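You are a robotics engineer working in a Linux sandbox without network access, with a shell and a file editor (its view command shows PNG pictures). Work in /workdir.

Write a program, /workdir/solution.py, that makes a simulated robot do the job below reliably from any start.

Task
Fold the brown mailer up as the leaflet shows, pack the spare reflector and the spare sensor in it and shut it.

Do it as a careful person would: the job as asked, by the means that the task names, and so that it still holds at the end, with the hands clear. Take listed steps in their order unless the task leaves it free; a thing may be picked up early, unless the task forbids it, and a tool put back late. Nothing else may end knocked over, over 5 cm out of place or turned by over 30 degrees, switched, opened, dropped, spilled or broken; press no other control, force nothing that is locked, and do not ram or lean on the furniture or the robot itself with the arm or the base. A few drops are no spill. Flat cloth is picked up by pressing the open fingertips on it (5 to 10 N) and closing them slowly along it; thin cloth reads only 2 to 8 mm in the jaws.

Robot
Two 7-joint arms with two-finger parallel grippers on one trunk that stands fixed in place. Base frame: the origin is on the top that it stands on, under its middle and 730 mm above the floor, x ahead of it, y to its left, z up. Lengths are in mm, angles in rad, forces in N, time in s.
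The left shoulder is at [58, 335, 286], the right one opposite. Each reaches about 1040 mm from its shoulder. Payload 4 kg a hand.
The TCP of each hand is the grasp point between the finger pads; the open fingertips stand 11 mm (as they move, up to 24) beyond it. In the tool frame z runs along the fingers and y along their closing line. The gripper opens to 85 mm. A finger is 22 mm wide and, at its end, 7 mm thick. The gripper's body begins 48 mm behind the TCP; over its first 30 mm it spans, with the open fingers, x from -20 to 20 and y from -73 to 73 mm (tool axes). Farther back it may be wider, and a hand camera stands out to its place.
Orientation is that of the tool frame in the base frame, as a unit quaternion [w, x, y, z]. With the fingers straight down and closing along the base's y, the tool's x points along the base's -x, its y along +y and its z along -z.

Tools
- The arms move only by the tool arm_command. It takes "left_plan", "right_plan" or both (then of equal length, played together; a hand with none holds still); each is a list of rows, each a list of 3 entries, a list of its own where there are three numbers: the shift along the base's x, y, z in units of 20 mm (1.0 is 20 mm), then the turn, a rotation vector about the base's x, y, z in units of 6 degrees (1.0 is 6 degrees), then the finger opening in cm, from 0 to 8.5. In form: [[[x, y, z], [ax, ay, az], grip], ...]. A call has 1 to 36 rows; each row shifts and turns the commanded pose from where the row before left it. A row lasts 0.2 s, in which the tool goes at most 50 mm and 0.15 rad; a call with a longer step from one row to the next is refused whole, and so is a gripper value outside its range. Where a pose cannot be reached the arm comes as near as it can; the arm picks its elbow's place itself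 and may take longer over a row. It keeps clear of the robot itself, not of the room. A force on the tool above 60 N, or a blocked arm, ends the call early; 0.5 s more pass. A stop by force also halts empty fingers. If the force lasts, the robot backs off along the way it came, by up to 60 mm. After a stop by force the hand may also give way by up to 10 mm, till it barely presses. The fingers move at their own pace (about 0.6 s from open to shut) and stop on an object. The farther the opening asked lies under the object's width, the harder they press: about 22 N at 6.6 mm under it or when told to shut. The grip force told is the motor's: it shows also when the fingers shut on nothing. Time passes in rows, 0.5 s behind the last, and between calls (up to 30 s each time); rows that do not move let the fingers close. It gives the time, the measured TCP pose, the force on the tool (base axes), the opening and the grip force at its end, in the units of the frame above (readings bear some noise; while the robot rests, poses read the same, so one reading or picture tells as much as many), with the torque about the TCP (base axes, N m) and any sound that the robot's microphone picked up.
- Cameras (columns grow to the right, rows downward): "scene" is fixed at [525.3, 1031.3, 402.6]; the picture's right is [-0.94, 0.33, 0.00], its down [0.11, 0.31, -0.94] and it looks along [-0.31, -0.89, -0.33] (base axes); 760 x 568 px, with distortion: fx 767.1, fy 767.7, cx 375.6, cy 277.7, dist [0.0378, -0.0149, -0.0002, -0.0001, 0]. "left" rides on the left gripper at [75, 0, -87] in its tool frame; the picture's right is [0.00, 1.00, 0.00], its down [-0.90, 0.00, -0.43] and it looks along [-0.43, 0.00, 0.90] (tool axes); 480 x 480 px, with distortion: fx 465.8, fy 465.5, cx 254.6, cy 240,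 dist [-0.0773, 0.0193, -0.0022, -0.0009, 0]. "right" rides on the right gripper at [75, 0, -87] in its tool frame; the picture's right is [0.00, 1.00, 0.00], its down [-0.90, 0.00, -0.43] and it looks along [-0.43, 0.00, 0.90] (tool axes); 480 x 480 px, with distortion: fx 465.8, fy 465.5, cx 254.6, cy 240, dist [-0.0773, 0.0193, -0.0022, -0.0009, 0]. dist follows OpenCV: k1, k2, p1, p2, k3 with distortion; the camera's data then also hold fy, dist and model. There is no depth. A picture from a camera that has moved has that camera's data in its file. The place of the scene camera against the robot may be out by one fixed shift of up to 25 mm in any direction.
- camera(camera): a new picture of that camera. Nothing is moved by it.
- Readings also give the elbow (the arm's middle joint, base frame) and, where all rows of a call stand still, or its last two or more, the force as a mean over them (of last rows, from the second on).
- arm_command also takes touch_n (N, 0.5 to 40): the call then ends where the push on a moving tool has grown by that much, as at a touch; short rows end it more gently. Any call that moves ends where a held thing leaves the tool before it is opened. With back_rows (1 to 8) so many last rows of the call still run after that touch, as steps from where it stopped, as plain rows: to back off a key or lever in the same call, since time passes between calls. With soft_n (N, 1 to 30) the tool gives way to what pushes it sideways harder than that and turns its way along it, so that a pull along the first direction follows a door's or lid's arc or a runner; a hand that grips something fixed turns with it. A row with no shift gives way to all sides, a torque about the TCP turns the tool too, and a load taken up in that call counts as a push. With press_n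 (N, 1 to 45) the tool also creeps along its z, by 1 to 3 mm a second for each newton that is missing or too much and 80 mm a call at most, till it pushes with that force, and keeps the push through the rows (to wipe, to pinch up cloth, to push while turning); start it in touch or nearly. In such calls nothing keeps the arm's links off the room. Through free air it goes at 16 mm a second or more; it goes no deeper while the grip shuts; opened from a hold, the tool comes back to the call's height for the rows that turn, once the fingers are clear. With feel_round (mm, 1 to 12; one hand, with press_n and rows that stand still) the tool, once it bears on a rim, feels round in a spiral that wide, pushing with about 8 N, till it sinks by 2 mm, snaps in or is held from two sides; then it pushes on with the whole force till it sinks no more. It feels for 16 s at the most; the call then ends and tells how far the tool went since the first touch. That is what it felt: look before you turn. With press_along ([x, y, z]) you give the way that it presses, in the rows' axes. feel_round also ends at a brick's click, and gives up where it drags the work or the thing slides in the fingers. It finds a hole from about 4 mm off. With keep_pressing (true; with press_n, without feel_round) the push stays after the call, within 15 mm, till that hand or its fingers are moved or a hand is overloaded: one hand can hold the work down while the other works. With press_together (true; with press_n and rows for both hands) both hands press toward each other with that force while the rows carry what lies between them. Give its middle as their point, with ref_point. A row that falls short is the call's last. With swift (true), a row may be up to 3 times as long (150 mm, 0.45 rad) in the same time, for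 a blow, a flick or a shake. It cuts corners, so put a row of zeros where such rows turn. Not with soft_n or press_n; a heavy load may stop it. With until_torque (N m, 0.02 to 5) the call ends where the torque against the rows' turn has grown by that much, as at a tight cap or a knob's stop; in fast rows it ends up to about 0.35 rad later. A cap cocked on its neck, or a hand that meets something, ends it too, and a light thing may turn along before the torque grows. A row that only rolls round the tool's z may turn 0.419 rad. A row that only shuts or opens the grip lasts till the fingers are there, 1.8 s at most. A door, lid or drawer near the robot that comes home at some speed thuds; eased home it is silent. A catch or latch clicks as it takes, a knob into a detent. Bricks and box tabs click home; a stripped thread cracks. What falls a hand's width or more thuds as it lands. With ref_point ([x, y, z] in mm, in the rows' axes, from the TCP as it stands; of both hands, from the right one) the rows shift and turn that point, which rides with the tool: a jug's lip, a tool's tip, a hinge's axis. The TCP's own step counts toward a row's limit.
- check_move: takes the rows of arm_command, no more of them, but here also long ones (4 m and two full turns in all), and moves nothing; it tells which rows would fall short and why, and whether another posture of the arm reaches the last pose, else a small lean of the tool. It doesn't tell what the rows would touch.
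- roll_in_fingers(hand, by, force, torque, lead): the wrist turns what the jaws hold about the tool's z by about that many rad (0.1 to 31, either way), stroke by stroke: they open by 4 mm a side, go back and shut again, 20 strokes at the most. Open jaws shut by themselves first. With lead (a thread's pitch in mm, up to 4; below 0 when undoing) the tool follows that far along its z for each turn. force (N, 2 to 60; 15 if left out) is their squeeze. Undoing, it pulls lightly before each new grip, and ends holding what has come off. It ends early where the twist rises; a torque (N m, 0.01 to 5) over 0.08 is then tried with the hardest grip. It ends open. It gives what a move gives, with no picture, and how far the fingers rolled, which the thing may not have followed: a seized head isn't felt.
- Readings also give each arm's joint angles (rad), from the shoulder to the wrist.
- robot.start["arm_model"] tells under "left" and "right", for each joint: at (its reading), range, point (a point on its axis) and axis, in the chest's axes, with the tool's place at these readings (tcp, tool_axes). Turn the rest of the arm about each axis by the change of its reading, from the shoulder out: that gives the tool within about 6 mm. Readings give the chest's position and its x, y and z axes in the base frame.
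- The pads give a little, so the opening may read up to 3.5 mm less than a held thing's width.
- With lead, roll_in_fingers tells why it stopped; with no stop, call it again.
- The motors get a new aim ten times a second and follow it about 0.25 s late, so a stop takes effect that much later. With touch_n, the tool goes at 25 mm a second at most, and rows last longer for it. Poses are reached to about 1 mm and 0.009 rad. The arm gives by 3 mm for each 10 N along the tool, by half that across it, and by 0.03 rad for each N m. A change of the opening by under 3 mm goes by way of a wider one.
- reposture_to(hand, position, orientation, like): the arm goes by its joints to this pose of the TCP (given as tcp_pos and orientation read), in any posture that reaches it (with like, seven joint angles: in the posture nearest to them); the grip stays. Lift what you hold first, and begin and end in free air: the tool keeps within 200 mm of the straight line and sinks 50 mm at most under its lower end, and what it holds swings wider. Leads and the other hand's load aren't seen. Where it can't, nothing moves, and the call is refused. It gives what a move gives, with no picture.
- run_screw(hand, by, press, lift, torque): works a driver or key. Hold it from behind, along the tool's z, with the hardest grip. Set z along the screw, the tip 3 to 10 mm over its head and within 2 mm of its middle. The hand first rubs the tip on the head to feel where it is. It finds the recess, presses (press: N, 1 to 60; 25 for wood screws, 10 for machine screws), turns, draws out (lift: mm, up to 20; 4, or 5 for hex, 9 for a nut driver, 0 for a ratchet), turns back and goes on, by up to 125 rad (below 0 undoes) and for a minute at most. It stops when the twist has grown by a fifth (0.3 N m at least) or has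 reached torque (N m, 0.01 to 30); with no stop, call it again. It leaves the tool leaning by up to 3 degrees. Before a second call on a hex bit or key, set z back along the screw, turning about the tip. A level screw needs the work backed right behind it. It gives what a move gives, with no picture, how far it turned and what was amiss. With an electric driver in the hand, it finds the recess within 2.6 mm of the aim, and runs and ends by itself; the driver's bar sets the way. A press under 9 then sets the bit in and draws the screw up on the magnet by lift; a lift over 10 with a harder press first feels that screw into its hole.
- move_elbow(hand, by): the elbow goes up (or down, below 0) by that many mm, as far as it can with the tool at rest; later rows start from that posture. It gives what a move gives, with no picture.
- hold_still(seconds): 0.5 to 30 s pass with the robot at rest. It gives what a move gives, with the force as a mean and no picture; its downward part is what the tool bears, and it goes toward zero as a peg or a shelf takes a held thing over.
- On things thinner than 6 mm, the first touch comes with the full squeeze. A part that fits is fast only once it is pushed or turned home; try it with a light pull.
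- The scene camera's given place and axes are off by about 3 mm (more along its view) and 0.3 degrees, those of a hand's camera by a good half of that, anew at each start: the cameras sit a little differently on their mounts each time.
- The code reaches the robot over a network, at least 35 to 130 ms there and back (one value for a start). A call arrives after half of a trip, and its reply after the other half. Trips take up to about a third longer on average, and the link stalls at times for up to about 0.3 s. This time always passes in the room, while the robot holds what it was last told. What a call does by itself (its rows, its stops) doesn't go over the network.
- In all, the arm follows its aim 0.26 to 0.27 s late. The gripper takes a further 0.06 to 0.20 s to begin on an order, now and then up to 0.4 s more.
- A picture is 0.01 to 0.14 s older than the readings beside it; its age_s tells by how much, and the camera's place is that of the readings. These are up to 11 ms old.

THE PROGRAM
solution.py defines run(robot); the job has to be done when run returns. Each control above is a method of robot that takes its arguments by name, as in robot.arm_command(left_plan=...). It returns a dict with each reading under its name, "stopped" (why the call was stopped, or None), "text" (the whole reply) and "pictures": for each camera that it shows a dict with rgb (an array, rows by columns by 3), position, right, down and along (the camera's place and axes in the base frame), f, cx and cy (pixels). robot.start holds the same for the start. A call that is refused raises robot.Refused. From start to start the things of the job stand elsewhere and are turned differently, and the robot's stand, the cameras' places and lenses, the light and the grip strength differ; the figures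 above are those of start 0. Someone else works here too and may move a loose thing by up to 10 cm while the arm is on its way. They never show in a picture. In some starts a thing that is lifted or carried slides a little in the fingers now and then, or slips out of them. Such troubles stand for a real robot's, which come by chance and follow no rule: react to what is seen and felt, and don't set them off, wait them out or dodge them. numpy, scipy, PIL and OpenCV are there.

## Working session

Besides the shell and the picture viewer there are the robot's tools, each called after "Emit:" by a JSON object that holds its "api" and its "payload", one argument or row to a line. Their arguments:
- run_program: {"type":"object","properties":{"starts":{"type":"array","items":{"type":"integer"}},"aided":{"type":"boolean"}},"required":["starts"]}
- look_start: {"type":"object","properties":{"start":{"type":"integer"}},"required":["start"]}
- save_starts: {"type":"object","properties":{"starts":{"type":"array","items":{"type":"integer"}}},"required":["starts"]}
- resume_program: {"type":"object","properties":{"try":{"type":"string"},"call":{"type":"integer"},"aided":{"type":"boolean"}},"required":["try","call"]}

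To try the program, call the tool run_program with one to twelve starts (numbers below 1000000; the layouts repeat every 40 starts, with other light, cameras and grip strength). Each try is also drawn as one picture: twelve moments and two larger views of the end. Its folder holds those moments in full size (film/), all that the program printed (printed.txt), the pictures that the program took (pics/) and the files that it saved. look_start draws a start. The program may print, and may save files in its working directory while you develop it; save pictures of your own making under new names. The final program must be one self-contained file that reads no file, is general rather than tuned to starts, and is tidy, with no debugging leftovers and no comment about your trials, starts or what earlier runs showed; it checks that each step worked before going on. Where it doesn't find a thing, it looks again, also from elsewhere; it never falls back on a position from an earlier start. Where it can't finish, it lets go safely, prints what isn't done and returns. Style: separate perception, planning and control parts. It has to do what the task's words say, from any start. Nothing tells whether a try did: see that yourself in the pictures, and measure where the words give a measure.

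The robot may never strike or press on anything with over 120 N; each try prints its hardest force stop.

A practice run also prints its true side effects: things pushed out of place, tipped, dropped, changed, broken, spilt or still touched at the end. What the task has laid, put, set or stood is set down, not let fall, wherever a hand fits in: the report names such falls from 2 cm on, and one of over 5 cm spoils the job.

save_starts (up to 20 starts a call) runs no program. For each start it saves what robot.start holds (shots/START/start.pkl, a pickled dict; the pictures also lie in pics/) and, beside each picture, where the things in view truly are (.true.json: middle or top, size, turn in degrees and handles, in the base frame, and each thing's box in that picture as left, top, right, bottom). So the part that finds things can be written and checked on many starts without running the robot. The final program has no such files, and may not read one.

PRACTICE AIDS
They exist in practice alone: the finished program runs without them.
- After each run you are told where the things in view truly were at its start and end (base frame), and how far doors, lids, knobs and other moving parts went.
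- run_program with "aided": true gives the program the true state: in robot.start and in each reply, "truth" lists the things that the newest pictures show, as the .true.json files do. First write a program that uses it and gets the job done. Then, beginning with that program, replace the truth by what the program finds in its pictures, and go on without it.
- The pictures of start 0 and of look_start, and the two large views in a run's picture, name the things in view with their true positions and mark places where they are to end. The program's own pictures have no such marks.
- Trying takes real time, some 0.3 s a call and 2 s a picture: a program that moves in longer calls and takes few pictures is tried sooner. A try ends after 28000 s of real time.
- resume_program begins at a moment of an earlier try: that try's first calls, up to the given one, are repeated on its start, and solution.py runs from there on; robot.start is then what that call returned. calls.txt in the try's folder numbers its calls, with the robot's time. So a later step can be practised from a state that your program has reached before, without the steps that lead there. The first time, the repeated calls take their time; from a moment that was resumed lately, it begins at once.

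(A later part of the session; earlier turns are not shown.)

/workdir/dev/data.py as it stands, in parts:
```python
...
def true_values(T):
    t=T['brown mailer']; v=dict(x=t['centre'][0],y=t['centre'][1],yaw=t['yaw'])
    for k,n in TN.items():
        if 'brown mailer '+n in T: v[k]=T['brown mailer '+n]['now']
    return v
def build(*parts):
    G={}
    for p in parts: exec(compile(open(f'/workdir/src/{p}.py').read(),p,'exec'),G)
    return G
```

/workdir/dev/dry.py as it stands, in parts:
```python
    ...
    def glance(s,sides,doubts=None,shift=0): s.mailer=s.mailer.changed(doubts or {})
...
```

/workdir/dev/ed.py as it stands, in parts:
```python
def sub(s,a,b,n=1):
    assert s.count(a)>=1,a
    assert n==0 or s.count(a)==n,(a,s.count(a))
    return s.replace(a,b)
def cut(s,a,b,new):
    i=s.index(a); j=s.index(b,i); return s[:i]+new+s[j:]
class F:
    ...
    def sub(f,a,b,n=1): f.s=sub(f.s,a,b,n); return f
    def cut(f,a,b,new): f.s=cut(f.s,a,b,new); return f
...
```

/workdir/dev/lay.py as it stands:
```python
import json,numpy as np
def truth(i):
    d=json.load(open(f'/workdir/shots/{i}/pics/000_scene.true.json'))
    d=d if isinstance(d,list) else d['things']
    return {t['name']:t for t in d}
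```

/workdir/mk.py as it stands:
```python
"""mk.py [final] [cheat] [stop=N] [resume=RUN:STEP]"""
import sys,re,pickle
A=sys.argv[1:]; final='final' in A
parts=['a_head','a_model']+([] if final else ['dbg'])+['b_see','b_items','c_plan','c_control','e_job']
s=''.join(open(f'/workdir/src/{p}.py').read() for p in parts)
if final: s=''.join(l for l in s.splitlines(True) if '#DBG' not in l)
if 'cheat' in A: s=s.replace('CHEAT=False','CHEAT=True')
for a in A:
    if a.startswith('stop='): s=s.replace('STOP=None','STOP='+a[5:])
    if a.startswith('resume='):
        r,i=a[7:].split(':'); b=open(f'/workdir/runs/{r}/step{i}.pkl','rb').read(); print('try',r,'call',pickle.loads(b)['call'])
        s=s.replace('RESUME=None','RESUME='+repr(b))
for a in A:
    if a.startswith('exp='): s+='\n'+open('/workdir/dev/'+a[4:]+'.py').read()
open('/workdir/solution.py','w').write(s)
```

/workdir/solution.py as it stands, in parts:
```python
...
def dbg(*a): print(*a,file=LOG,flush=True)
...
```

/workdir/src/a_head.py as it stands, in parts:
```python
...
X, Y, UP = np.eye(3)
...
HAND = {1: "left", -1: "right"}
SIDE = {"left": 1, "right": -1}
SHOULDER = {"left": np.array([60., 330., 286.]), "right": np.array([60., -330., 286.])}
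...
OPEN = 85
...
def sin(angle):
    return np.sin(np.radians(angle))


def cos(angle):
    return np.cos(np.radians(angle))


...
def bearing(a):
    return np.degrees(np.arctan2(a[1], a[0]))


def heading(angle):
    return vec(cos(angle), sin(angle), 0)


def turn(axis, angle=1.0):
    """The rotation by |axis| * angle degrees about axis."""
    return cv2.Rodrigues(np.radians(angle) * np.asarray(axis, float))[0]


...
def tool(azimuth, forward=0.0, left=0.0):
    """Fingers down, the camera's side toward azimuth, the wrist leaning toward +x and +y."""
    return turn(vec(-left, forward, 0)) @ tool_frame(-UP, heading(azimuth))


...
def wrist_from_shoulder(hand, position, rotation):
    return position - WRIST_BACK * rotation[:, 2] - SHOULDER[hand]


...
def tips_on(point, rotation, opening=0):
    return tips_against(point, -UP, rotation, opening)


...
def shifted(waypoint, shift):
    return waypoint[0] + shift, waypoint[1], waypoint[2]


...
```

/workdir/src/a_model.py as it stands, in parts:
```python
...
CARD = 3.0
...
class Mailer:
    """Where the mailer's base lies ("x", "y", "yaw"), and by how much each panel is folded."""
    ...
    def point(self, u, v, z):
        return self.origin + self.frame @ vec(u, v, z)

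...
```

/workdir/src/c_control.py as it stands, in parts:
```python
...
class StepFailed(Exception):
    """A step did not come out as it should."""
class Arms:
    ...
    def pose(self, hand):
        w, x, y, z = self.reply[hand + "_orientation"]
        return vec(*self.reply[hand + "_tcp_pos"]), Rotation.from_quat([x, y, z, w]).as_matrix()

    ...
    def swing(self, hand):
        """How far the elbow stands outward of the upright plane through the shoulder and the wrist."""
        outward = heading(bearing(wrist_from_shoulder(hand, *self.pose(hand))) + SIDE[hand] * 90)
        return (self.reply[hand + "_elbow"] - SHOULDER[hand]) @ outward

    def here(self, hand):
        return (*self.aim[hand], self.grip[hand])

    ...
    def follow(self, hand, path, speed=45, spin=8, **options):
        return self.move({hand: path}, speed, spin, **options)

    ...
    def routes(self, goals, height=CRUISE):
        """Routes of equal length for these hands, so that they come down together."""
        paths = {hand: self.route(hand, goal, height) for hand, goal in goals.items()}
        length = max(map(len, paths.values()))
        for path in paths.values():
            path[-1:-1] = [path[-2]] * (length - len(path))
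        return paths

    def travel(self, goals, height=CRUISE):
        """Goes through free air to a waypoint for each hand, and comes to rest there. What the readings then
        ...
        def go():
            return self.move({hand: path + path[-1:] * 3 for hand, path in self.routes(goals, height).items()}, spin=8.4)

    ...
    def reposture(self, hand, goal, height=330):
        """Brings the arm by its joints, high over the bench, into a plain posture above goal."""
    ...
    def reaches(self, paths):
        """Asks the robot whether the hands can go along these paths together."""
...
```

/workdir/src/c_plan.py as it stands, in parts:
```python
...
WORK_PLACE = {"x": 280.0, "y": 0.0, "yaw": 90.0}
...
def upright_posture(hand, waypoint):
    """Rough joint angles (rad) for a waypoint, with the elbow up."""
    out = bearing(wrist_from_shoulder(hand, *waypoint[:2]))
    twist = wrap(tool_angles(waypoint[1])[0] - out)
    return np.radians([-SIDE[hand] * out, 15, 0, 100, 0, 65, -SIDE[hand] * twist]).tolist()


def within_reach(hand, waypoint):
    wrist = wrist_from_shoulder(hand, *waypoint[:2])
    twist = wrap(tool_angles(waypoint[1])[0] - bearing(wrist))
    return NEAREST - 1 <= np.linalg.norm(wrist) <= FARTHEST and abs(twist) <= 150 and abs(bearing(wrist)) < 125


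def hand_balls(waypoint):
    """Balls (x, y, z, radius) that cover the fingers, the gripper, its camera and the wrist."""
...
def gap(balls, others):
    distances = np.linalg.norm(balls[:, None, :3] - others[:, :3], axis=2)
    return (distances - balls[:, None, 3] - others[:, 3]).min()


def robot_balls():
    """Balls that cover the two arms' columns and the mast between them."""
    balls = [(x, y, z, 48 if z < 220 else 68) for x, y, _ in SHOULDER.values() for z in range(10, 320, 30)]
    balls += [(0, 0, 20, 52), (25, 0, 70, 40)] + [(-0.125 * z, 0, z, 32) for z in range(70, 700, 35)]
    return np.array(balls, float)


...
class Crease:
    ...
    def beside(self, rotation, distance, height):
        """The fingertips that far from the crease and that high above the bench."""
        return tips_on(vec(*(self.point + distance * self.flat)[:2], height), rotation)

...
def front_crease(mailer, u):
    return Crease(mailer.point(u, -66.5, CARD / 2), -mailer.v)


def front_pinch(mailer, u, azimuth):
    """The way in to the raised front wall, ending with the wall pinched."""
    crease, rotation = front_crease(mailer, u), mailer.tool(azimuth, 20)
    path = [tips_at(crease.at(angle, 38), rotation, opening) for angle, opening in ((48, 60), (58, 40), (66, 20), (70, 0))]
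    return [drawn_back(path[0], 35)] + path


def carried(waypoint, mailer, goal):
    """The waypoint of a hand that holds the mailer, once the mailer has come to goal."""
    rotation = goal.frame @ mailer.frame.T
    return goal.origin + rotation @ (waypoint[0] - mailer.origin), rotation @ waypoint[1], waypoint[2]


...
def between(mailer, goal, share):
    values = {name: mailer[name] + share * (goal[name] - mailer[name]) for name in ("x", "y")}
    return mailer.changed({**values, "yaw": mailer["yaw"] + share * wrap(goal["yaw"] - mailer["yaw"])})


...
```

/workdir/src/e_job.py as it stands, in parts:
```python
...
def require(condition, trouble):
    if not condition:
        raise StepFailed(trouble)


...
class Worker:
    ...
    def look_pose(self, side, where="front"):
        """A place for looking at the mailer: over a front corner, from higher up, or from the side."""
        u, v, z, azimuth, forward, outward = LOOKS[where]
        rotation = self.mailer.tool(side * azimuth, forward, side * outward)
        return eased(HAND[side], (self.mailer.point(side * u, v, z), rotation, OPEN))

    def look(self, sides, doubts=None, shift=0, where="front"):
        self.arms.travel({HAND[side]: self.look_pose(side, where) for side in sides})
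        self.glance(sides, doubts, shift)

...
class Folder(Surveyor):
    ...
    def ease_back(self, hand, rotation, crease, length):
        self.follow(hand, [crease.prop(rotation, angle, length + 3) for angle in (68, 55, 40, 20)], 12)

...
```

```bash
cd /workdir && cat dev/ed.py
cat > /tmp/e.py <<'EOF'
import sys; sys.path.insert(0,'dev'); from ed import F
with F('c_plan') as f:
    f.cut('def plan_handles(', 'def between(', '''def front_lift(mailer, u, frame):
    """The way on which the fingers' narrow side raises the flat front wall by its edge: by friction at first,
    till the push itself lifts it."""
    crease, rotation = front_crease(mailer, u), mailer.tool(*frame)
    stations = ((0, -7, -5), (0, -7, 2), (0, -7, 2), (0, 10, 2), (10, 13, 2), (20, 15, 2), (30, 15, 3), (45, 12, 8),
                (57, 9, 14), (68, 6, 18), (80, 3, 18))
    return [crease.beside(rotation, 63 * cos(angle) + 11 - bite, 63 * sin(angle) - under) for angle, bite, under in stations]


def plan_handles(mailer, goal):
    """Ways to raise the front wall and carry the blank to goal by it, the best first. Each gives the lifting
    hand's side, its place along the wall, its frame for the lift, its azimuth for the pinch, and the place and
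    frame of the pinning hand."""
    fixed, options = robot_balls(), []
    for side, u, azimuth, lean in product((1, -1), (40, 10, -40, 70, -70), (-90, 90), (0, -10, 10)):
        lift, pinch = front_lift(mailer, side * u, (0, 0, side * lean)), front_pinch(mailer, side * u, side * azimuth)[-1]
        poses = [lift[0], lift[-1], pinch]
        if not all(within_reach(HAND[side], pose) for pose in poses + [carried(pinch, mailer, goal)]):
            continue
        lifter = np.vstack([hand_balls(pose) for pose in poses])
        if gap(lifter, fixed) < 12:
            continue
        for pin_u, pin_v, pin_azimuth, pin_lean in product((0, -20, -45, -80), (45, 20), (180, -78, 0), (0, 12)):
            place, frame = (side * (u + pin_u), pin_v, CARD), (side * pin_azimuth, pin_lean)
            pin = tips_on(mailer.point(*place), mailer.tool(*frame), OPEN)
            if abs(place[0]) > 110 or not within_reach(HAND[-side], pin):
                continue
            room = min(gap(hand_balls(pin), fixed), gap(hand_balls(pin), lifter))
            if room > 10:
                cost = (abs(lean) + pin_lean + abs(u - 40) / 8 + abs(pin_u) / 4 + (azimuth > 0) * 5
                        + (pin_azimuth != 180) * 6 + max(0, 25 - room) - side)
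                options.append((cost, side, side * u, (0, 0, side * lean), side * azimuth, place, frame))
    return [option[1:] for option in sorted(options, key=lambda option: option[0])]


''')
    f.sub('''def upright_posture(hand, waypoint):
    """Rough joint angles (rad) for a waypoint, with the elbow up."""''','''def plain_posture(hand, waypoint):
    """Rough joint angles (rad) for a waypoint, with the elbow up and a little inward."""''')
    f.sub('[-SIDE[hand] * out, 15, 0, 100,','[15 - SIDE[hand] * out, 15, 15, 100,')
with F('c_control') as f:
    f.sub('upright_posture','plain_posture')
    f.cut('    def swing(self','    def here(','''    def swing(self, hand):  #DBG
        outward = heading(bearing(wrist_from_shoulder(hand, *self.pose(hand))) + SIDE[hand] * 90)  #DBG
        return (self.reply[hand + "_elbow"] - SHOULDER[hand]) @ outward  #DBG

    def elbow_sticks_out(self, hand, goal):
        """Whether the elbow stands outward of the wrist, and would come outward of the shoulder at goal."""
        now, then = (bearing(wrist_from_shoulder(hand, *pose[:2])) for pose in (self.here(hand), goal))
        elbow = self.reply[hand + "_elbow"] - SHOULDER[hand]
        return SIDE[hand] * (turn(UP, -now) @ elbow)[1] > 20 and SIDE[hand] * (turn(UP, then - now) @ elbow)[1] > 0

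''')
    f.sub('''        if not go():
            for hand in [hand''','''        for hand, goal in goals.items():
            if self.elbow_sticks_out(hand, goal):
                with suppress(self.robot.Refused):
                    self.reposture(hand, self.here(hand))
        if not go():
            for hand in [hand''')
    f.sub('dbg("REPOSTURE", hand, self.pose(hand)[0], self.reply["stopped"])','dbg("REPOSTURE", hand, self.pose(hand)[0], "sw%.0f" % self.swing(hand), self.reply["stopped"])')
with F('a_head') as f:
    f.sub('from itertools import','from contextlib import suppress\nfrom itertools import')
with F('e_job') as f:
    f.cut('        for side, u, azimuth, lean, place, frame in plan_handles','        path = front_pinch(','''        for side, u, lifting, azimuth, place, frame in plan_handles(self.mailer, self.work)[:15]:
            hand = HAND[side]
            goals = {hand: front_lift(self.mailer, u, lifting)[-1],
                     HAND[-side]: tips_on(self.mailer.point(*place), self.mailer.tool(*frame), OPEN)}
            if self.arms.reaches(self.arms.routes(goals)):
                break
        else:
            raise StepFailed("the hands cannot get at the front wall")
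        dbg("handle", side, u, lifting, azimuth, place, frame)  #DBG
        self.arms.travel({hand: self.look_pose(side), HAND[-side]: shifted(goals[HAND[-side]], 180 * UP)})
        self.pin(HAND[-side], place, frame, 42)
        expected = self.mailer
        self.glance([side])
        require(np.linalg.norm(self.mailer.point(*place) - expected.point(*place)) < 20, "the blank has been moved")
        if self.mailer["front"] < 31:
            path = front_lift(self.mailer, u, lifting)
            self.arms.travel({hand: path[0]}, 130)
            self.follow(hand, path[1:4], 4)
            self.follow(hand, path[4:], 5)
            self.ease_back(hand, path[0][1], front_crease(self.mailer, u), 63)
            self.look([side], {"front": 36}, 8)
            require(self.mailer["front"] > 30, "the front wall did not rise")
''')
EOF
python3 /tmp/e.py && python3 mk.py cheat && cat dev/dry.py | head -60
```

```text
def sub(s,a,b,n=1):
    assert s.count(a)>=1,a
    assert n==0 or s.count(a)==n,(a,s.count(a))
    return s.replace(a,b)
def cut(s,a,b,new):
    i=s.index(a); j=s.index(b,i); return s[:i]+new+s[j:]
class F:
    def __init__(f,n): f.p=f'/workdir/src/{n}.py'; f.s=open(f.p).read()
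    def sub(f,a,b,n=1): f.s=sub(f.s,a,b,n); return f
    def cut(f,a,b,new): f.s=cut(f.s,a,b,new); return f
    def __enter__(f): return f
    def __exit__(f,t,*a):
        if t is None: open(f.p,'w').write(f.s)
"""dry run of solution.py without perception: reach, joint limits, hand-hand distance"""
import sys; sys.path.insert(0,'/workdir/dev')
from fake import Fake
from lay import truth
from data import true_values
import numpy as np
for n in map(int,sys.argv[1:]):
    G={}; exec(compile(open('/workdir/solution.py').read(),'sol','exec'),G); T=truth(n); print('start',n)
    f=Fake(n,(280,0,90)); f.check_move=lambda **k:dict(text='ok'); f.truth=f.start['truth']=[]
    def survey(s):
        s.overview(); s.mailer=G['Mailer'](true_values(T)); P=G['BENCH'].points; s.bench=(P[...,0]<(640 if n in(3,9) else 350))&(P[...,0]>-60)
        s.items={k:G['Item'](k,T['spare '+k]['centre'],T['spare '+k]['yaw']) for k in G['Item'].SIZES if 'spare '+k in T}
    def glance(s,sides,doubts=None,shift=0): s.mailer=s.mailer.changed(doubts or {})
    G['Surveyor'].survey=survey; G['Worker'].glance=glance; G['Eyes'].view=lambda s,h:None
    G['fit_outline']=lambda v,it,*a:(1,it); G['judge_item']=lambda *a:(1,1)
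    def req(c,t):
        if not c and not any(w in t for w in('missed','bear','click')): print('   req',t)
    G['require']=req
    op=G['Arms'].opening; G['Arms'].opening=lambda s,h:op(s,h)+(8 if op(s,h) in(43,33) else 0)
    ac=f.arm_command
    def arm(**k):
        import io,contextlib
        o=io.StringIO()
        with contextlib.redirect_stdout(o): r=ac(**k)
        for h in('left_plan','right_plan'):
            for row in k.get(h,[]): assert np.linalg.norm(row[0])<=2.5 and np.linalg.norm(row[1])*6<=8.59 and 0<=row[2]<=8.5,row
        f.rows+=len(k.get('left_plan') or k.get('right_plan'))+3
        if o.getvalue():
            fr=sys._getframe(1)
            while fr.f_code.co_name in("move","follow","both","travel","look","go","feel"): fr=fr.f_back
            print(fr.f_code.co_name,fr.f_lineno,o.getvalue().strip())
        return r
    f.arm_command=arm; f.rows=0
    G['run'](f); print('calls',f.n,'time',f.rows*.2)
```

```bash
cd /workdir && cat dev/t_plan.py | head -30; cat dev/fake.py | head -40
```

```text
import sys,time; sys.path.insert(0,'dev')
from data import *
from lay import truth
G=build('a_head','a_model','dbg','b_see','b_items','c_plan'); globals().update(G)
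W=Mailer(WORK_PLACE); bench=np.ones(BENCH.points.shape[:2],bool); bench[BENCH.points[...,0]>350]=0;  bench[BENCH.points[...,0]<-60]=0
BOX=W.changed({'front':90,'back':84,**{(n,s):a for s in(1,-1) for n,a in(('front ear',90),('back ear',90),('outer',90),('top',85),('inner',95))}})
for i in [int(a) for a in sys.argv[1:]] or range(40):
    if i in(3,9): continue
    T=truth(i); m=Mailer(true_values(T)); t=time.time(); H=plan_handles(m,W); o=f"{i} {len(H)} {H[0] if H else None}"
    D=work_area([m,W]); free=np.minimum(D,cv2.distanceTransform(bench.astype(np.uint8),cv2.DIST_L2,5)*5)
    for n in Item.SIZES:
        if 'spare '+n not in T: continue
        t_=T['spare '+n]; it=Item(n,vec(*t_['centre'])-(6.5*heading(t_['yaw']) if n=='sensor' else 0),t_['yaw'])
        res='NONE'
        if room_for(it,D)>10 and abs(it.centre[1])>255:
            ob=obstacle_balls(BOX)
            for g in plan_grasps(it,ob,bench,range(10,37,4)):
                if g.skew==0 and g.offset==0 and way_is_free(g.hand,way_to_slot(g,BOX,SIDE[g.hand])[:-1],ob): res=f'direct {g.hand[0]} {g.azimuth:.0f} {g.lean}'; break
        if res=='NONE':
            ob=obstacle_balls(m); S=plan_spots(it,free,W)
            for g in plan_grasps(it,ob,bench,range(-18,55,6))[:60]:
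                sp=next((s for s in S[:40] if way_is_free(g.hand,way_to_spot(g,s),ob)),None)
                if sp: res=f'park {g.hand[0]} az{g.azimuth:.0f} l{g.lean} s{g.skew} o{g.offset} {sp.centre[:2]}'; break
        o+=f" | {n[:3]} {res}"
    print(o.replace(', ',','))
"""dry run: python dev/fake.py prog.py [start]  -> reach, joint limits, hand-hand distance"""
import sys,pickle,json; sys.path.insert(0,'/workdir/dev')
from model import *
import model
class Fake:
    class Refused(Exception): pass
    def __init__(s,n,box):
        s.start=pickle.load(open(f'/workdir/shots/{n}/start.pkl','rb')); s.st=dict(s.start); s.n=0
        s.q={h:A(s.start[h+'_joint angles']) for h in('left','right')}
        s.p={h:(A(s.start[h+'_tcp_pos']),q2R(s.start[h+'_orientation']),85) for h in s.q}
        s.truth=[dict(name='brown mailer',centre=[box[0],box[1],2],yaw=box[2],tilt=0)]+[dict(name='brown mailer '+k,now=90) for k in SH]; s.start['truth']=s.truth
    def camera(s,camera): s.n+=1; return dict(truth=s.truth,pictures={camera:None},stopped=None,text='')
    def hold_still(s,**k): return s.st
    def arm_command(s,**k):
        s.n+=1; P={h:k[h+'_plan'] for h in s.q if h+'_plan' in k}; bad={}; hh=1e9
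        for i in range(len(next(iter(P.values())))):
            for h,rows in P.items():
                d,t,g=rows[i]; p,R,_=s.p[h]; p=p+A(d)*20; R=rv(rad(A(t)*6))@R; s.p[h]=(p,R,g*10)
                s.q[h],e=ik(h,p,R,s.q[h]); w=wrist(h,p,R)
                if e>1: bad[h+' ik']=max(bad.get(h+' ik',0),round(e))
                if w<252: bad[h+' wrist']=min(bad.get(h+' wrist',999),round(w))
                if abs(s.q[h][6])>2.85: bad[h+' j7']=round(s.q[h][6],2)
                if abs(s.q[h][5])>1.95: bad[h+' j6']=round(s.q[h][5],2)
            if np.linalg.norm(s.p['left'][0]-s.p['right'][0])<300 and i%2==0: hh=min(hh,handhand(s.p['left'],s.p['right']))
        if hh<35: bad['hh']=round(hh)
        if bad: print('   !!',s.n,bad,{h:s.p[h][0] for h in P})
        for h,(p,R,g) in s.p.items(): s.st.update({h+'_tcp_pos':list(p),h+'_orientation':R2q(R),h+'_opening':g,h+'_joint angles':list(s.q[h]),h+'_contact_force':[0,0,0]})
        s.st.update(stopped=None,text='',truth=s.truth); return dict(s.st)
if __name__=='__main__':
    G={}; exec(open(sys.argv[1]).read(),G); pr=print
    G['print']=lambda *a,**k:None
    f=Fake(int(sys.argv[2]) if len(sys.argv)>2 else 14,(280,0,90)); G['run'](f); print('calls',f.n)
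```

```bash
cd /workdir && python3 - <<'EOF'
import re
s=open('dev/fake.py').read()
s=s.replace("h+'_contact_force':[0,0,0]})","h+'_contact_force':[0,0,30],h+'_elbow':[60,0,600]})").replace("s.st=dict(s.start); s.n=0","s.start['left_elbow']=s.start['right_elbow']=[60,0,600]; s.st=dict(s.start); s.n=0")
open('dev/fake.py','w').write(s)
EOF
cat > dev/t_plan.py <<'EOF'
import sys,time; sys.path.insert(0,'dev')
from data import *
from lay import truth
G=build('a_head','a_model','dbg','b_see','b_items','c_plan'); globals().update(G)
W=Mailer(WORK_PLACE)
for i in [int(a) for a in sys.argv[1:]] or range(40):
    T=truth(i); m=Mailer(true_values(T)); t=time.time(); H=plan_handles(m,W)
    print(f"{i} ({m['x']:.0f},{m['y']:.0f},{m['yaw']:.0f}) {len(H)} {H[0] if H else None} {time.time()-t:.1f}".replace(', ',','))
EOF
python3 dev/t_plan.py; python3 dev/dry.py 14 | grep -v "hh': [23]"; rm -f step*.pkl
```

```text
0 (258,75,58) 279 (1,40,(0,0,0),-90,(40,45,3.0),(180,0)) 1.0
1 (258,-129,106) 251 (1,40,(0,0,0),-90,(40,45,3.0),(180,0)) 0.7
2 (209,-46,68) 444 (1,40,(0,0,0),-90,(40,45,3.0),(180,0)) 0.8
3 (177,94,-115) 45 (-1,-10,(0,0,0),90,(-10,45,3.0),(-180,0)) 0.1
4 (202,122,54) 182 (1,40,(0,0,0),-90,(40,45,3.0),(180,0)) 0.5
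5 (275,-140,80) 508 (1,40,(0,0,0),-90,(40,45,3.0),(180,0)) 0.8
6 (254,68,56) 282 (1,40,(0,0,0),-90,(40,45,3.0),(180,0)) 0.5
7 (280,50,72) 473 (1,40,(0,0,0),-90,(40,45,3.0),(180,0)) 0.7
8 (229,-67,81) 526 (1,40,(0,0,0),-90,(40,45,3.0),(180,0)) 0.8
9 (130,-121,-91) 34 (1,10,(0,0,0),90,(-35,45,3.0),(180,0)) 0.1
10 (227,-67,85) 570 (1,40,(0,0,0),-90,(40,45,3.0),(180,0)) 0.8
11 (219,-35,91) 586 (-1,-40,(0,0,0),90,(-40,45,3.0),(-180,0)) 0.8
12 (229,-113,77) 396 (1,40,(0,0,0),-90,(40,45,3.0),(180,0)) 0.7
13 (170,22,84) 238 (1,40,(0,0,0),-90,(40,45,3.0),(180,0)) 0.7
14 (279,33,102) 670 (1,40,(0,0,0),-90,(40,45,3.0),(180,0)) 0.8
15 (315,8,88) 712 (1,40,(0,0,0),-90,(40,45,3.0),(180,0)) 0.8
16 (250,-128,81) 480 (1,40,(0,0,0),-90,(40,45,3.0),(180,0)) 0.7
17 (240,227,111) 196 (1,10,(0,0,0),-90,(10,45,3.0),(180,0)) 0.4
18 (211,-67,115) 275 (1,40,(0,0,0),-90,(40,45,3.0),(180,0)) 0.5
19 (209,-44,65) 346 (1,40,(0,0,0),-90,(40,45,3.0),(180,0)) 0.6
20 (222,-104,62) 288 (1,40,(0,0,0),-90,(40,45,3.0),(180,0)) 0.6
21 (280,-102,62) 426 (1,40,(0,0,0),-90,(40,45,3.0),(180,0)) 0.7
22 (184,-117,103) 202 (-1,-40,(0,0,0),90,(-40,45,3.0),(-180,0)) 0.5
23 (198,89,58) 212 (1,40,(0,0,0),-90,(40,45,3.0),(180,0)) 0.5
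24 (214,-132,75) 240 (1,40,(0,0,0),-90,(40,45,3.0),(180,0)) 0.6
25 (233,-36,79) 566 (1,40,(0,0,0),-90,(40,45,3.0),(180,0)) 0.8
26 (212,-104,65) 266 (1,40,(0,0,0),-90,(40,45,3.0),(180,0)) 0.6
27 (229,-114,54) 242 (1,40,(0,0,0),-90,(40,45,3.0),(180,0)) 0.6
28 (265,1,74) 560 (1,40,(0,0,0),-90,(40,45,3.0),(180,0)) 0.9
29 (216,4,61) 282 (1,40,(0,0,0),-90,(40,45,3.0),(180,0)) 0.7
30 (259,-49,75) 566 (1,40,(0,0,0),-90,(40,45,3.0),(180,0)) 0.9
31 (236,-22,84) 634 (1,40,(0,0,0),-90,(40,45,3.0),(180,0)) 0.8
32 (252,-150,55) 206 (1,40,(0,0,0),-90,(40,45,3.0),(180,0)) 0.6
33 (256,28,56) 289 (1,40,(0,0,0),-90,(40,45,3.0),(180,0)) 0.5
34 (204,-77,92) 372 (-1,-40,(0,0,0),90,(-40,45,3.0),(-180,0)) 0.7
35 (304,-39,75) 682 (1,40,(0,0,0),-90,(40,45,3.0),(180,0)) 0.8
36 (190,-77,55) 157 (1,40,(0,0,0),-90,(40,45,3.0),(180,0)) 0.5
37 (225,-83,67) 372 (1,40,(0,0,0),-90,(40,45,3.0),(180,0)) 0.6
38 (156,-20,76) 174 (1,70,(0,0,0),-90,(70,45,3.0),(180,0)) 0.7
39 (163,-11,69) 172 (1,40,(0,0,0),-90,(40,45,3.0),(180,0)) 0.6
start 14
crease_side 1449 !! 38 {'hh': 9} {'left': array([192.2,  59.2,  33.9])}
crease_side 1450 !! 39 {'hh': 10} {'left': array([192.2, 140.5,  72.4])}
pin 1143 !! 47 {'left j7': np.float64(-2.96)} {'left': array([224.,  68.,  22.])}
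pin 1144 !! 48 {'left j7': np.float64(-2.99)} {'left': array([224.,  68.,   3.])}
crease_side 1449 !! 58 {'hh': 10} {'right': array([192.2, -59.2,  33.9])}
crease_side 1450 !! 59 {'hh': 11} {'right': array([ 192.2, -140.5,   72.4])}
crease_side 1455 !! 66 {'left j7': np.float64(-2.93)} {'left': array([365., 150., 250.]), 'right': array([ 365., -150.,  250.])}
crease_tuck 1595 !! 172 {'left j7': np.float64(-2.99)} {'left': array([193.9,  20. , 295.3])}
crease_tuck 1596 !! 173 {'left j7': np.float64(-3.02)} {'left': array([193.6,  20. , 245.6])}
enter_wings 1622 !! 183 {'left j6': np.float64(2.02)} {'left': array([324.5,  93.9,  92.1]), 'right': array([324.5, -93.9,  92.1])}
leave_wing 1626 !! 184 {'right j6': np.float64(1.96)} {'right': array([364. , -96.5, 106.4])}
leave_wing 1626 !! 189 {'left j6': np.float64(2.03), 'left ik': 5} {'left': array([364. ,  96.5, 106.4])}
leave_wing 1627 !! 190 {'left j6': np.float64(1.99)} {'left': array([405., 190., 165.])}
shut_lid 1654 !! 203 {'hh': 19} {'left': array([329.2,   0. , 100.7])}
shut_lid 1655 !! 204 {'hh': 17} {'left': array([329.2,   0. ,  83.7])}
shut_lid 1656 !! 205 {'hh': 18} {'left': array([329.2, 130. , 183.7]), 'right': array([ 230.9, -130. ,  189.7])}
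Done: the mailer is folded, packed and shut.
calls 209 time 543.4
```

Emit:
{"api": "run_program", "payload": {
  "starts": [17,1,5,6,12,18,20,22,32,34],
  "aided": true
}}

```text
start 17: the program ran to its end; ended at 673 s after 270 calls; force stops 0; side effects: none; picture: runs/054_start17/film.png
truly, at the start (base frame, mm): brown mailer middle [240.0, 227.0, 2.0], turned 111.0 degrees; spare reflector middle [316.0, 578.0, 9.0], turned 54.0 degrees; brown mailer inside top [236.0, 226.0, 3.0], turned 111.0 degrees; spare sensor middle [75.0, -145.0, 11.0], turned 36.0 degrees; brown mailer left inner wall middle [316.0, 32.0, 2.0], turned to 0.0 degrees (shut 90.0, open 0.0); brown mailer left wall top middle [303.0, 64.0, 2.0], turned to 0.0 degrees (shut 90.0, open 0.0); brown mailer left outer wall middle [291.0, 96.0, 2.0], turned to 0.0 degrees (shut 90.0, open 0.0); brown mailer left front ear middle [379.0, 136.0, 2.0], turned to -0.0 degrees (shut 90.0, open 0.0); brown mailer left back ear middle [199.0, 66.0, 2.0], turned to 0.0 degrees (shut 90.0, open 0.0); rusty roller middle [185.0, 984.0, 28.0], turned 90.0 degrees; brown mailer front wall middle [331.0, 262.0, 2.0], turned to 0.0 degrees (shut 90.0, open 0.0); roller cradle middle [185.0, 1020.0, 10.0], turned 90.0 degrees; brown mailer left lid wing middle [101.0, 44.0, 2.0], turned to 0.0 degrees (shut 90.0, open 0.0); brown mailer back wall middle [149.0, 191.0, 2.0], turned to -0.0 degrees (shut 90.0, open 0.0); brown mailer lid middle [59.0, 157.0, 2.0], turned to -0.0 degrees (shut 90.0, open 0.0)
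truly, at the end (base frame, mm): brown mailer middle [287.0, -3.0, 2.0], turned 90.0 degrees; brown mailer right wall top middle [286.0, 102.0, 65.0], turned to 83.0 degrees (shut 90.0, open 0.0); brown mailer left wall top middle [287.0, -109.0, 65.0], turned to 80.9 degrees (shut 90.0, open 0.0); brown mailer right front ear middle [325.0, 102.0, 33.0], turned to 89.6 degrees (shut 90.0, open 0.0); brown mailer left front ear middle [325.0, -109.0, 33.0], turned to 89.6 degrees (shut 90.0, open 0.0); brown mailer right outer wall middle [286.0, 105.0, 33.0], turned to 89.6 degrees (shut 90.0, open 0.0); brown mailer right lid wing middle [282.0, 94.0, 39.0], turned to 89.0 degrees (shut 90.0, open 0.0); brown mailer right inner wall middle [286.0, 98.0, 34.0], turned to 96.3 degrees (shut 90.0, open 0.0); brown mailer left outer wall middle [287.0, -112.0, 33.0], turned to 89.6 degrees (shut 90.0, open 0.0); brown mailer left inner wall middle [287.0, -105.0, 35.0], turned to 98.4 degrees (shut 90.0, open 0.0); brown mailer left lid wing middle [282.0, -101.0, 39.0], turned to 89.1 degrees (shut 90.0, open 0.0); brown mailer lid middle [281.0, -4.0, 62.0], turned to 95.5 degrees (shut 90.0, open 0.0); brown mailer front wall middle [355.0, -3.0, 33.0], turned to 86.7 degrees (shut 90.0, open 0.0); brown mailer tuck flap middle [348.0, -3.0, 32.0], turned to 83.5 degrees (shut 90.0, open 0.0); brown mailer back wall middle [218.0, -4.0, 33.0], turned to 86.5 degrees (shut 90.0, open 0.0); lid middle [280.0, -560.0, 22.0], turned -90.0 degrees
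truly, parts that move: brown mailer left inner wall turns from 90 (shut) to 0 (open) degrees: 0 at the start, 0 to 109.9 on the way, 98.4 at the end; brown mailer left wall top turns from 90 (shut) to 0 (open) degrees: 0 at the start, 0 to 87.3 on the way, 80.9 at the end; brown mailer left outer wall turns from 90 (shut) to 0 (open) degrees: 0 at the start, -0.1 to 90.4 on the way, 89.6 at the end; brown mailer left front ear turns from 90 (shut) to 0 (open) degrees: -0 at the start, -78.9 to 166.9 on the way, 89.6 at the end; brown mailer left back ear turns from 90 (shut) to 0 (open) degrees: 0 at the start, 0 to 172 on the way, 89.6 at the end; brown mailer front wall turns from 90 (shut) to 0 (open) degrees: 0 at the start, 0 to 162 on the way, 86.7 at the end; brown mailer left lid wing turns from 90 (shut) to 0 (open) degrees: 0 at the start, -0.1 to 96.2 on the way, 89.1 at the end; brown mailer back wall turns from 90 (shut) to 0 (open) degrees: -0 at the start, -0 to 87 on the way, 86.5 at the end
clear away: the hand with the sensor was stopped (stopped in row 14 (right hand): the arm was blocked (upper arm on something outside); the commanded pose is now the measured one)
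fold front wall: the front wall did not rise
Done: the mailer is folded, packed and shut.

start 1: the program ran to its end; ended at 684 s after 263 calls; force stops 0; side effects: none; picture: runs/054_start1/film.png
truly, at the start (base frame, mm): brown mailer middle [258.0, -129.0, 2.0], turned 106.0 degrees; spare reflector middle [48.0, 200.0, 9.0], turned -154.0 degrees; brown mailer inside top [254.0, -130.0, 3.0], turned 106.0 degrees; spare sensor middle [272.0, -446.0, 11.0], turned -43.0 degrees; brown mailer front wall middle [352.0, -103.0, 2.0], turned to 0.0 degrees (shut 90.0, open 0.0); brown mailer right front ear middle [315.0, 27.0, 2.0], turned to -0.0 degrees (shut 90.0, open 0.0); brown mailer left front ear middle [388.0, -233.0, 2.0], turned to -0.0 degrees (shut 90.0, open 0.0); brown mailer left inner wall middle [314.0, -330.0, 2.0], turned to 0.0 degrees (shut 90.0, open 0.0); brown mailer left wall top middle [305.0, -297.0, 2.0], turned to 0.0 degrees (shut 90.0, open 0.0); dustpan middle [420.0, -950.0, 399.0], turned -90.0 degrees; brown mailer left outer wall middle [296.0, -264.0, 2.0], turned to 0.0 degrees (shut 90.0, open 0.0); lid middle [280.0, -860.0, 22.0], turned -90.0 degrees; brown mailer right outer wall middle [220.0, 6.0, 2.0], turned to 0.0 degrees (shut 90.0, open 0.0)
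truly, at the end (base frame, mm): brown mailer middle [293.0, -1.0, 2.0], turned 90.0 degrees; brown mailer right wall top middle [293.0, 105.0, 65.0], turned to 84.8 degrees (shut 90.0, open 0.0); brown mailer left wall top middle [294.0, -106.0, 65.0], turned to 83.4 degrees (shut 90.0, open 0.0); brown mailer right front ear middle [331.0, 105.0, 33.0], turned to 89.6 degrees (shut 90.0, open 0.0); brown mailer left front ear middle [332.0, -106.0, 33.0], turned to 89.6 degrees (shut 90.0, open 0.0); brown mailer right outer wall middle [293.0, 108.0, 33.0], turned to 89.6 degrees (shut 90.0, open 0.0); brown mailer left outer wall middle [294.0, -109.0, 33.0], turned to 89.6 degrees (shut 90.0, open 0.0); brown mailer right lid wing middle [289.0, 97.0, 39.0], turned to 89.0 degrees (shut 90.0, open 0.0); brown mailer left lid wing middle [290.0, -98.0, 39.0], turned to 89.0 degrees (shut 90.0, open 0.0); brown mailer right inner wall middle [293.0, 101.0, 34.0], turned to 94.6 degrees (shut 90.0, open 0.0); brown mailer left inner wall middle [294.0, -102.0, 34.0], turned to 95.9 degrees (shut 90.0, open 0.0); brown mailer lid middle [289.0, -1.0, 62.0], turned to 94.8 degrees (shut 90.0, open 0.0); brown mailer front wall middle [361.0, 0.0, 33.0], turned to 87.1 degrees (shut 90.0, open 0.0); brown mailer tuck flap middle [355.0, 0.0, 32.0], turned to 84.3 degrees (shut 90.0, open 0.0); brown mailer back wall middle [225.0, -1.0, 33.0], turned to 87.2 degrees (shut 90.0, open 0.0)
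truly, parts that move: brown mailer front wall turns from 90 (shut) to 0 (open) degrees: 0 at the start, 0 to 162 on the way, 87.1 at the end; brown mailer right front ear turns from 90 (shut) to 0 (open) degrees: -0 at the start, -78.8 to 170.8 on the way, 89.6 at the end; brown mailer left front ear turns from 90 (shut) to 0 (open) degrees: -0 at the start, -78.8 to 166.9 on the way, 89.6 at the end; brown mailer left inner wall turns from 90 (shut) to 0 (open) degrees: 0 at the start, 0 to 109.8 on the way, 95.9 at the end; brown mailer left wall top turns from 90 (shut) to 0 (open) degrees: 0 at the start, 0 to 88.6 on the way, 83.4 at the end; brown mailer left outer wall turns from 90 (shut) to 0 (open) degrees: 0 at the start, -0.1 to 90.4 on the way, 89.6 at the end; brown mailer right outer wall turns from 90 (shut) to 0 (open) degrees: 0 at the start, -0.1 to 90.4 on the way, 89.6 at the end; brown mailer left back ear turns from 90 (shut) to 0 (open) degrees: 0 at the start, 0 to 172 on the way, 89.6 at the end
pack: the reflector slipped out of the fingers
Done: the mailer is folded, packed and shut.

start 5: the program ran to its end; ended at 627 s after 249 calls; force stops 0; side effects: none; picture: runs/054_start5/film.png
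truly, at the start (base frame, mm): brown mailer middle [275.0, -140.0, 2.0], turned 80.0 degrees; spare reflector middle [343.0, 246.0, 9.0], turned 114.0 degrees; brown mailer inside top [271.0, -139.0, 3.0], turned 80.0 degrees; spare sensor middle [260.0, -510.0, 11.0], turned 31.0 degrees; brown mailer right front ear middle [395.0, -24.0, 2.0], turned to -0.0 degrees (shut 90.0, open 0.0); brown mailer front wall middle [372.0, -157.0, 2.0], turned to 0.0 degrees (shut 90.0, open 0.0); lid middle [330.0, -860.0, 22.0], turned -90.0 degrees; brown mailer right outer wall middle [300.0, -2.0, 2.0], turned to 0.0 degrees (shut 90.0, open 0.0); brown mailer right wall top middle [307.0, 32.0, 2.0], turned to 0.0 degrees (shut 90.0, open 0.0); brown mailer right inner wall middle [313.0, 66.0, 2.0], turned to 0.0 degrees (shut 90.0, open 0.0); penetrating oil can middle [330.0, -860.0, -51.0], turned -90.0 degrees; dustpan middle [470.0, -950.0, 399.0], turned -90.0 degrees; brown mailer left front ear middle [346.0, -290.0, 2.0], turned to -0.0 degrees (shut 90.0, open 0.0); brown mailer right back ear middle [204.0, 10.0, 2.0], turned to 0.0 degrees (shut 90.0, open 0.0); leaflet middle [-124.0, -465.0, 133.0], turned 88.0 degrees
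truly, at the end (base frame, mm): brown mailer middle [289.0, -1.0, 2.0], turned 90.0 degrees; brown mailer right wall top middle [289.0, 104.0, 65.0], turned to 82.7 degrees (shut 90.0, open 0.0); brown mailer left wall top middle [289.0, -106.0, 65.0], turned to 81.5 degrees (shut 90.0, open 0.0); brown mailer right front ear middle [328.0, 104.0, 34.0], turned to 89.6 degrees (shut 90.0, open 0.0); brown mailer left front ear middle [328.0, -106.0, 34.0], turned to 89.6 degrees (shut 90.0, open 0.0); brown mailer right outer wall middle [289.0, 108.0, 33.0], turned to 89.6 degrees (shut 90.0, open 0.0); brown mailer right lid wing middle [285.0, 97.0, 39.0], turned to 89.0 degrees (shut 90.0, open 0.0); brown mailer right inner wall middle [289.0, 101.0, 34.0], turned to 96.6 degrees (shut 90.0, open 0.0); brown mailer left outer wall middle [289.0, -109.0, 33.0], turned to 89.6 degrees (shut 90.0, open 0.0); brown mailer left lid wing middle [285.0, -98.0, 39.0], turned to 89.0 degrees (shut 90.0, open 0.0); brown mailer left inner wall middle [289.0, -102.0, 35.0], turned to 97.8 degrees (shut 90.0, open 0.0); brown mailer lid middle [284.0, -1.0, 62.0], turned to 95.2 degrees (shut 90.0, open 0.0); brown mailer front wall middle [358.0, -1.0, 33.0], turned to 86.4 degrees (shut 90.0, open 0.0); brown mailer tuck flap middle [351.0, -1.0, 32.0], turned to 83.8 degrees (shut 90.0, open 0.0); brown mailer back wall middle [221.0, -1.0, 33.0], turned to 86.8 degrees (shut 90.0, open 0.0)
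truly, parts that move: brown mailer right front ear turns from 90 (shut) to 0 (open) degrees: -0 at the start, -78.9 to 170.4 on the way, 89.6 at the end; brown mailer front wall turns from 90 (shut) to 0 (open) degrees: 0 at the start, 0 to 161.6 on the way, 86.4 at the end; brown mailer right outer wall turns from 90 (shut) to 0 (open) degrees: 0 at the start, -0.1 to 90.4 on the way, 89.6 at the end; brown mailer right wall top turns from 90 (shut) to 0 (open) degrees: 0 at the start, 0 to 95.4 on the way, 82.7 at the end; brown mailer right inner wall turns from 90 (shut) to 0 (open) degrees: 0 at the start, 0 to 109.6 on the way, 96.6 at the end; brown mailer left front ear turns from 90 (shut) to 0 (open) degrees: -0 at the start, -78.9 to 166.9 on the way, 89.6 at the end; brown mailer right back ear turns from 90 (shut) to 0 (open) degrees: 0 at the start, 0 to 172 on the way, 89.6 at the end; brown mailer left outer wall turns from 90 (shut) to 0 (open) degrees: 0 at the start, -0.1 to 90.4 on the way, 89.6 at the end
Done: the mailer is folded, packed and shut.

start 6: the program ran to its end; ended at 611 s after 261 calls; force stops 0; side effects: none; picture: runs/054_start6/film.png
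truly, at the start (base frame, mm): brown mailer middle [254.0, 68.0, 2.0], turned 56.0 degrees; spare reflector middle [290.0, 352.0, 9.0], turned -95.0 degrees; brown mailer inside top [251.0, 70.0, 3.0], turned 56.0 degrees; spare sensor middle [150.0, -247.0, 11.0], turned -73.0 degrees; brown mailer front wall middle [336.0, 14.0, 2.0], turned to 0.0 degrees (shut 90.0, open 0.0); brown mailer left front ear middle [260.0, -98.0, 2.0], turned to -0.0 degrees (shut 90.0, open 0.0); brown mailer right inner wall middle [370.0, 242.0, 2.0], turned to 0.0 degrees (shut 90.0, open 0.0); brown mailer right front ear middle [409.0, 127.0, 2.0], turned to -0.0 degrees (shut 90.0, open 0.0); brown mailer left outer wall middle [177.0, -49.0, 2.0], turned to 0.0 degrees (shut 90.0, open 0.0); brown mailer right wall top middle [351.0, 214.0, 2.0], turned to 0.0 degrees (shut 90.0, open 0.0); brown mailer left wall top middle [158.0, -78.0, 2.0], turned to 0.0 degrees (shut 90.0, open 0.0); brown mailer left inner wall middle [139.0, -106.0, 2.0], turned to 0.0 degrees (shut 90.0, open 0.0); brown mailer right outer wall middle [332.0, 185.0, 2.0], turned to 0.0 degrees (shut 90.0, open 0.0); brown mailer back wall middle [172.0, 122.0, 2.0], turned to -0.0 degrees (shut 90.0, open 0.0); brown mailer left back ear middle [99.0, 9.0, 2.0], turned to 0.0 degrees (shut 90.0, open 0.0); brown mailer right back ear middle [248.0, 234.0, 2.0], turned to 0.0 degrees (shut 90.0, open 0.0)
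truly, at the end (base frame, mm): brown mailer middle [292.0, 0.0, 2.0], turned 90.0 degrees; brown mailer right wall top middle [293.0, 106.0, 65.0], turned to 83.0 degrees (shut 90.0, open 0.0); brown mailer left wall top middle [291.0, -105.0, 65.0], turned to 81.1 degrees (shut 90.0, open 0.0); brown mailer right front ear middle [331.0, 105.0, 34.0], turned to 89.6 degrees (shut 90.0, open 0.0); brown mailer left front ear middle [330.0, -105.0, 34.0], turned to 89.6 degrees (shut 90.0, open 0.0); brown mailer right outer wall middle [293.0, 109.0, 33.0], turned to 89.6 degrees (shut 90.0, open 0.0); brown mailer right lid wing middle [289.0, 98.0, 39.0], turned to 89.0 degrees (shut 90.0, open 0.0); brown mailer right inner wall middle [293.0, 102.0, 34.0], turned to 96.3 degrees (shut 90.0, open 0.0); brown mailer left outer wall middle [291.0, -108.0, 33.0], turned to 89.6 degrees (shut 90.0, open 0.0); brown mailer left lid wing middle [288.0, -97.0, 39.0], turned to 89.0 degrees (shut 90.0, open 0.0); brown mailer left inner wall middle [291.0, -101.0, 35.0], turned to 98.2 degrees (shut 90.0, open 0.0); brown mailer lid middle [288.0, 0.0, 62.0], turned to 94.0 degrees (shut 90.0, open 0.0); brown mailer front wall middle [361.0, 0.0, 33.0], turned to 85.8 degrees (shut 90.0, open 0.0); brown mailer tuck flap middle [354.0, 0.0, 32.0], turned to 85.1 degrees (shut 90.0, open 0.0); brown mailer back wall middle [224.0, 1.0, 33.0], turned to 88.0 degrees (shut 90.0, open 0.0)
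truly, parts that move: brown mailer front wall turns from 90 (shut) to 0 (open) degrees: 0 at the start, 0 to 161.5 on the way, 85.8 at the end; brown mailer left front ear turns from 90 (shut) to 0 (open) degrees: -0 at the start, -78.6 to 166.3 on the way, 89.6 at the end; brown mailer right inner wall turns from 90 (shut) to 0 (open) degrees: 0 at the start, 0 to 109 on the way, 96.3 at the end; brown mailer right front ear turns from 90 (shut) to 0 (open) degrees: -0 at the start, -78.6 to 170.8 on the way, 89.6 at the end; brown mailer left outer wall turns from 90 (shut) to 0 (open) degrees: 0 at the start, -0.1 to 90.4 on the way, 89.6 at the end; brown mailer right wall top turns from 90 (shut) to 0 (open) degrees: 0 at the start, 0 to 94.9 on the way, 83 at the end; brown mailer left wall top turns from 90 (shut) to 0 (open) degrees: 0 at the start, 0 to 87.3 on the way, 81.1 at the end; brown mailer left inner wall turns from 90 (shut) to 0 (open) degrees: 0 at the start, 0 to 109.5 on the way, 98.2 at the end
Done: the mailer is folded, packed and shut.

start 12: the program ran to its end; ended at 675 s after 272 calls; force stops 0; side effects: none; picture: runs/054_start12/film.png
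truly, at the start (base frame, mm): brown mailer middle [229.0, -113.0, 2.0], turned 77.0 degrees; spare reflector middle [176.0, 210.0, 9.0], turned 5.0 degrees; brown mailer inside top [225.0, -112.0, 3.0], turned 77.0 degrees; spare sensor middle [216.0, -619.0, 11.0], turned -33.0 degrees; brown mailer right front ear middle [354.0, -3.0, 2.0], turned to -0.0 degrees (shut 90.0, open 0.0); brown mailer front wall middle [324.0, -135.0, 2.0], turned to 0.0 degrees (shut 90.0, open 0.0); brown mailer right outer wall middle [260.0, 24.0, 2.0], turned to 0.0 degrees (shut 90.0, open 0.0); brown mailer right wall top middle [268.0, 58.0, 2.0], turned to 0.0 degrees (shut 90.0, open 0.0); brown mailer right inner wall middle [276.0, 91.0, 2.0], turned to 0.0 degrees (shut 90.0, open 0.0); brown mailer right back ear middle [165.0, 41.0, 2.0], turned to 0.0 degrees (shut 90.0, open 0.0); brown mailer left front ear middle [292.0, -266.0, 2.0], turned to -0.0 degrees (shut 90.0, open 0.0); brown mailer back wall middle [133.0, -90.0, 2.0], turned to -0.0 degrees (shut 90.0, open 0.0); lid middle [280.0, -910.0, 22.0], turned -90.0 degrees; brown mailer left outer wall middle [197.0, -249.0, 2.0], turned to 0.0 degrees (shut 90.0, open 0.0); brown mailer left wall top middle [189.0, -283.0, 2.0], turned to 0.0 degrees (shut 90.0, open 0.0); leaflet middle [-171.0, -509.0, 133.0], turned 89.0 degrees
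truly, at the end (base frame, mm): brown mailer middle [285.0, 1.0, 2.0], turned 90.0 degrees; brown mailer right wall top middle [285.0, 106.0, 65.0], turned to 86.7 degrees (shut 90.0, open 0.0); brown mailer left wall top middle [285.0, -104.0, 65.0], turned to 82.4 degrees (shut 90.0, open 0.0); brown mailer right front ear middle [324.0, 106.0, 34.0], turned to 89.6 degrees (shut 90.0, open 0.0); brown mailer left front ear middle [323.0, -104.0, 34.0], turned to 89.6 degrees (shut 90.0, open 0.0); brown mailer right outer wall middle [285.0, 110.0, 33.0], turned to 89.5 degrees (shut 90.0, open 0.0); brown mailer right lid wing middle [282.0, 99.0, 39.0], turned to 89.0 degrees (shut 90.0, open 0.0); brown mailer right inner wall middle [285.0, 103.0, 34.0], turned to 92.6 degrees (shut 90.0, open 0.0); brown mailer left outer wall middle [285.0, -107.0, 33.0], turned to 89.6 degrees (shut 90.0, open 0.0); brown mailer left lid wing middle [281.0, -96.0, 39.0], turned to 89.0 degrees (shut 90.0, open 0.0); brown mailer left inner wall middle [285.0, -100.0, 34.0], turned to 96.9 degrees (shut 90.0, open 0.0); brown mailer lid middle [281.0, 1.0, 62.0], turned to 94.6 degrees (shut 90.0, open 0.0); brown mailer front wall middle [353.0, 1.0, 33.0], turned to 86.5 degrees (shut 90.0, open 0.0); brown mailer tuck flap middle [347.0, 1.0, 32.0], turned to 84.5 degrees (shut 90.0, open 0.0); brown mailer back wall middle [217.0, 1.0, 33.0], turned to 87.4 degrees (shut 90.0, open 0.0)
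truly, parts that move: brown mailer right front ear turns from 90 (shut) to 0 (open) degrees: -0 at the start, -78.8 to 171.7 on the way, 89.6 at the end; brown mailer front wall turns from 90 (shut) to 0 (open) degrees: 0 at the start, 0 to 161.7 on the way, 86.5 at the end; brown mailer right outer wall turns from 90 (shut) to 0 (open) degrees: 0 at the start, -0.1 to 90.4 on the way, 89.5 at the end; brown mailer right wall top turns from 90 (shut) to 0 (open) degrees: 0 at the start, 0 to 97 on the way, 86.7 at the end; brown mailer right inner wall turns from 90 (shut) to 0 (open) degrees: 0 at the start, 0 to 109.2 on the way, 92.6 at the end; brown mailer right back ear turns from 90 (shut) to 0 (open) degrees: 0 at the start, 0 to 172 on the way, 89.6 at the end; brown mailer left front ear turns from 90 (shut) to 0 (open) degrees: -0 at the start, -78.8 to 167.4 on the way, 89.6 at the end; brown mailer back wall turns from 90 (shut) to 0 (open) degrees: -0 at the start, -0 to 88.5 on the way, 87.4 at the end
close first side: the back wall is not upright
Done: the mailer is folded, packed and shut.

start 18: the program ran to its end; ended at 606 s after 248 calls; force stops 0; side effects: none; picture: runs/054_start18/film.png
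truly, at the start (base frame, mm): brown mailer middle [211.0, -67.0, 2.0], turned 115.0 degrees; spare reflector middle [198.0, 237.0, 9.0], turned 70.0 degrees; brown mailer inside top [207.0, -69.0, 3.0], turned 115.0 degrees; brown mailer left inner wall middle [299.0, -257.0, 2.0], turned to 0.0 degrees (shut 90.0, open 0.0); brown mailer left wall top middle [285.0, -226.0, 2.0], turned to 0.0 degrees (shut 90.0, open 0.0); brown mailer left front ear middle [355.0, -148.0, 2.0], turned to -0.0 degrees (shut 90.0, open 0.0); brown mailer left outer wall middle [270.0, -194.0, 2.0], turned to 0.0 degrees (shut 90.0, open 0.0); brown mailer front wall middle [299.0, -26.0, 2.0], turned to 0.0 degrees (shut 90.0, open 0.0); brown mailer left back ear middle [180.0, -231.0, 2.0], turned to 0.0 degrees (shut 90.0, open 0.0); brown mailer right front ear middle [241.0, 96.0, 2.0], turned to -0.0 degrees (shut 90.0, open 0.0)
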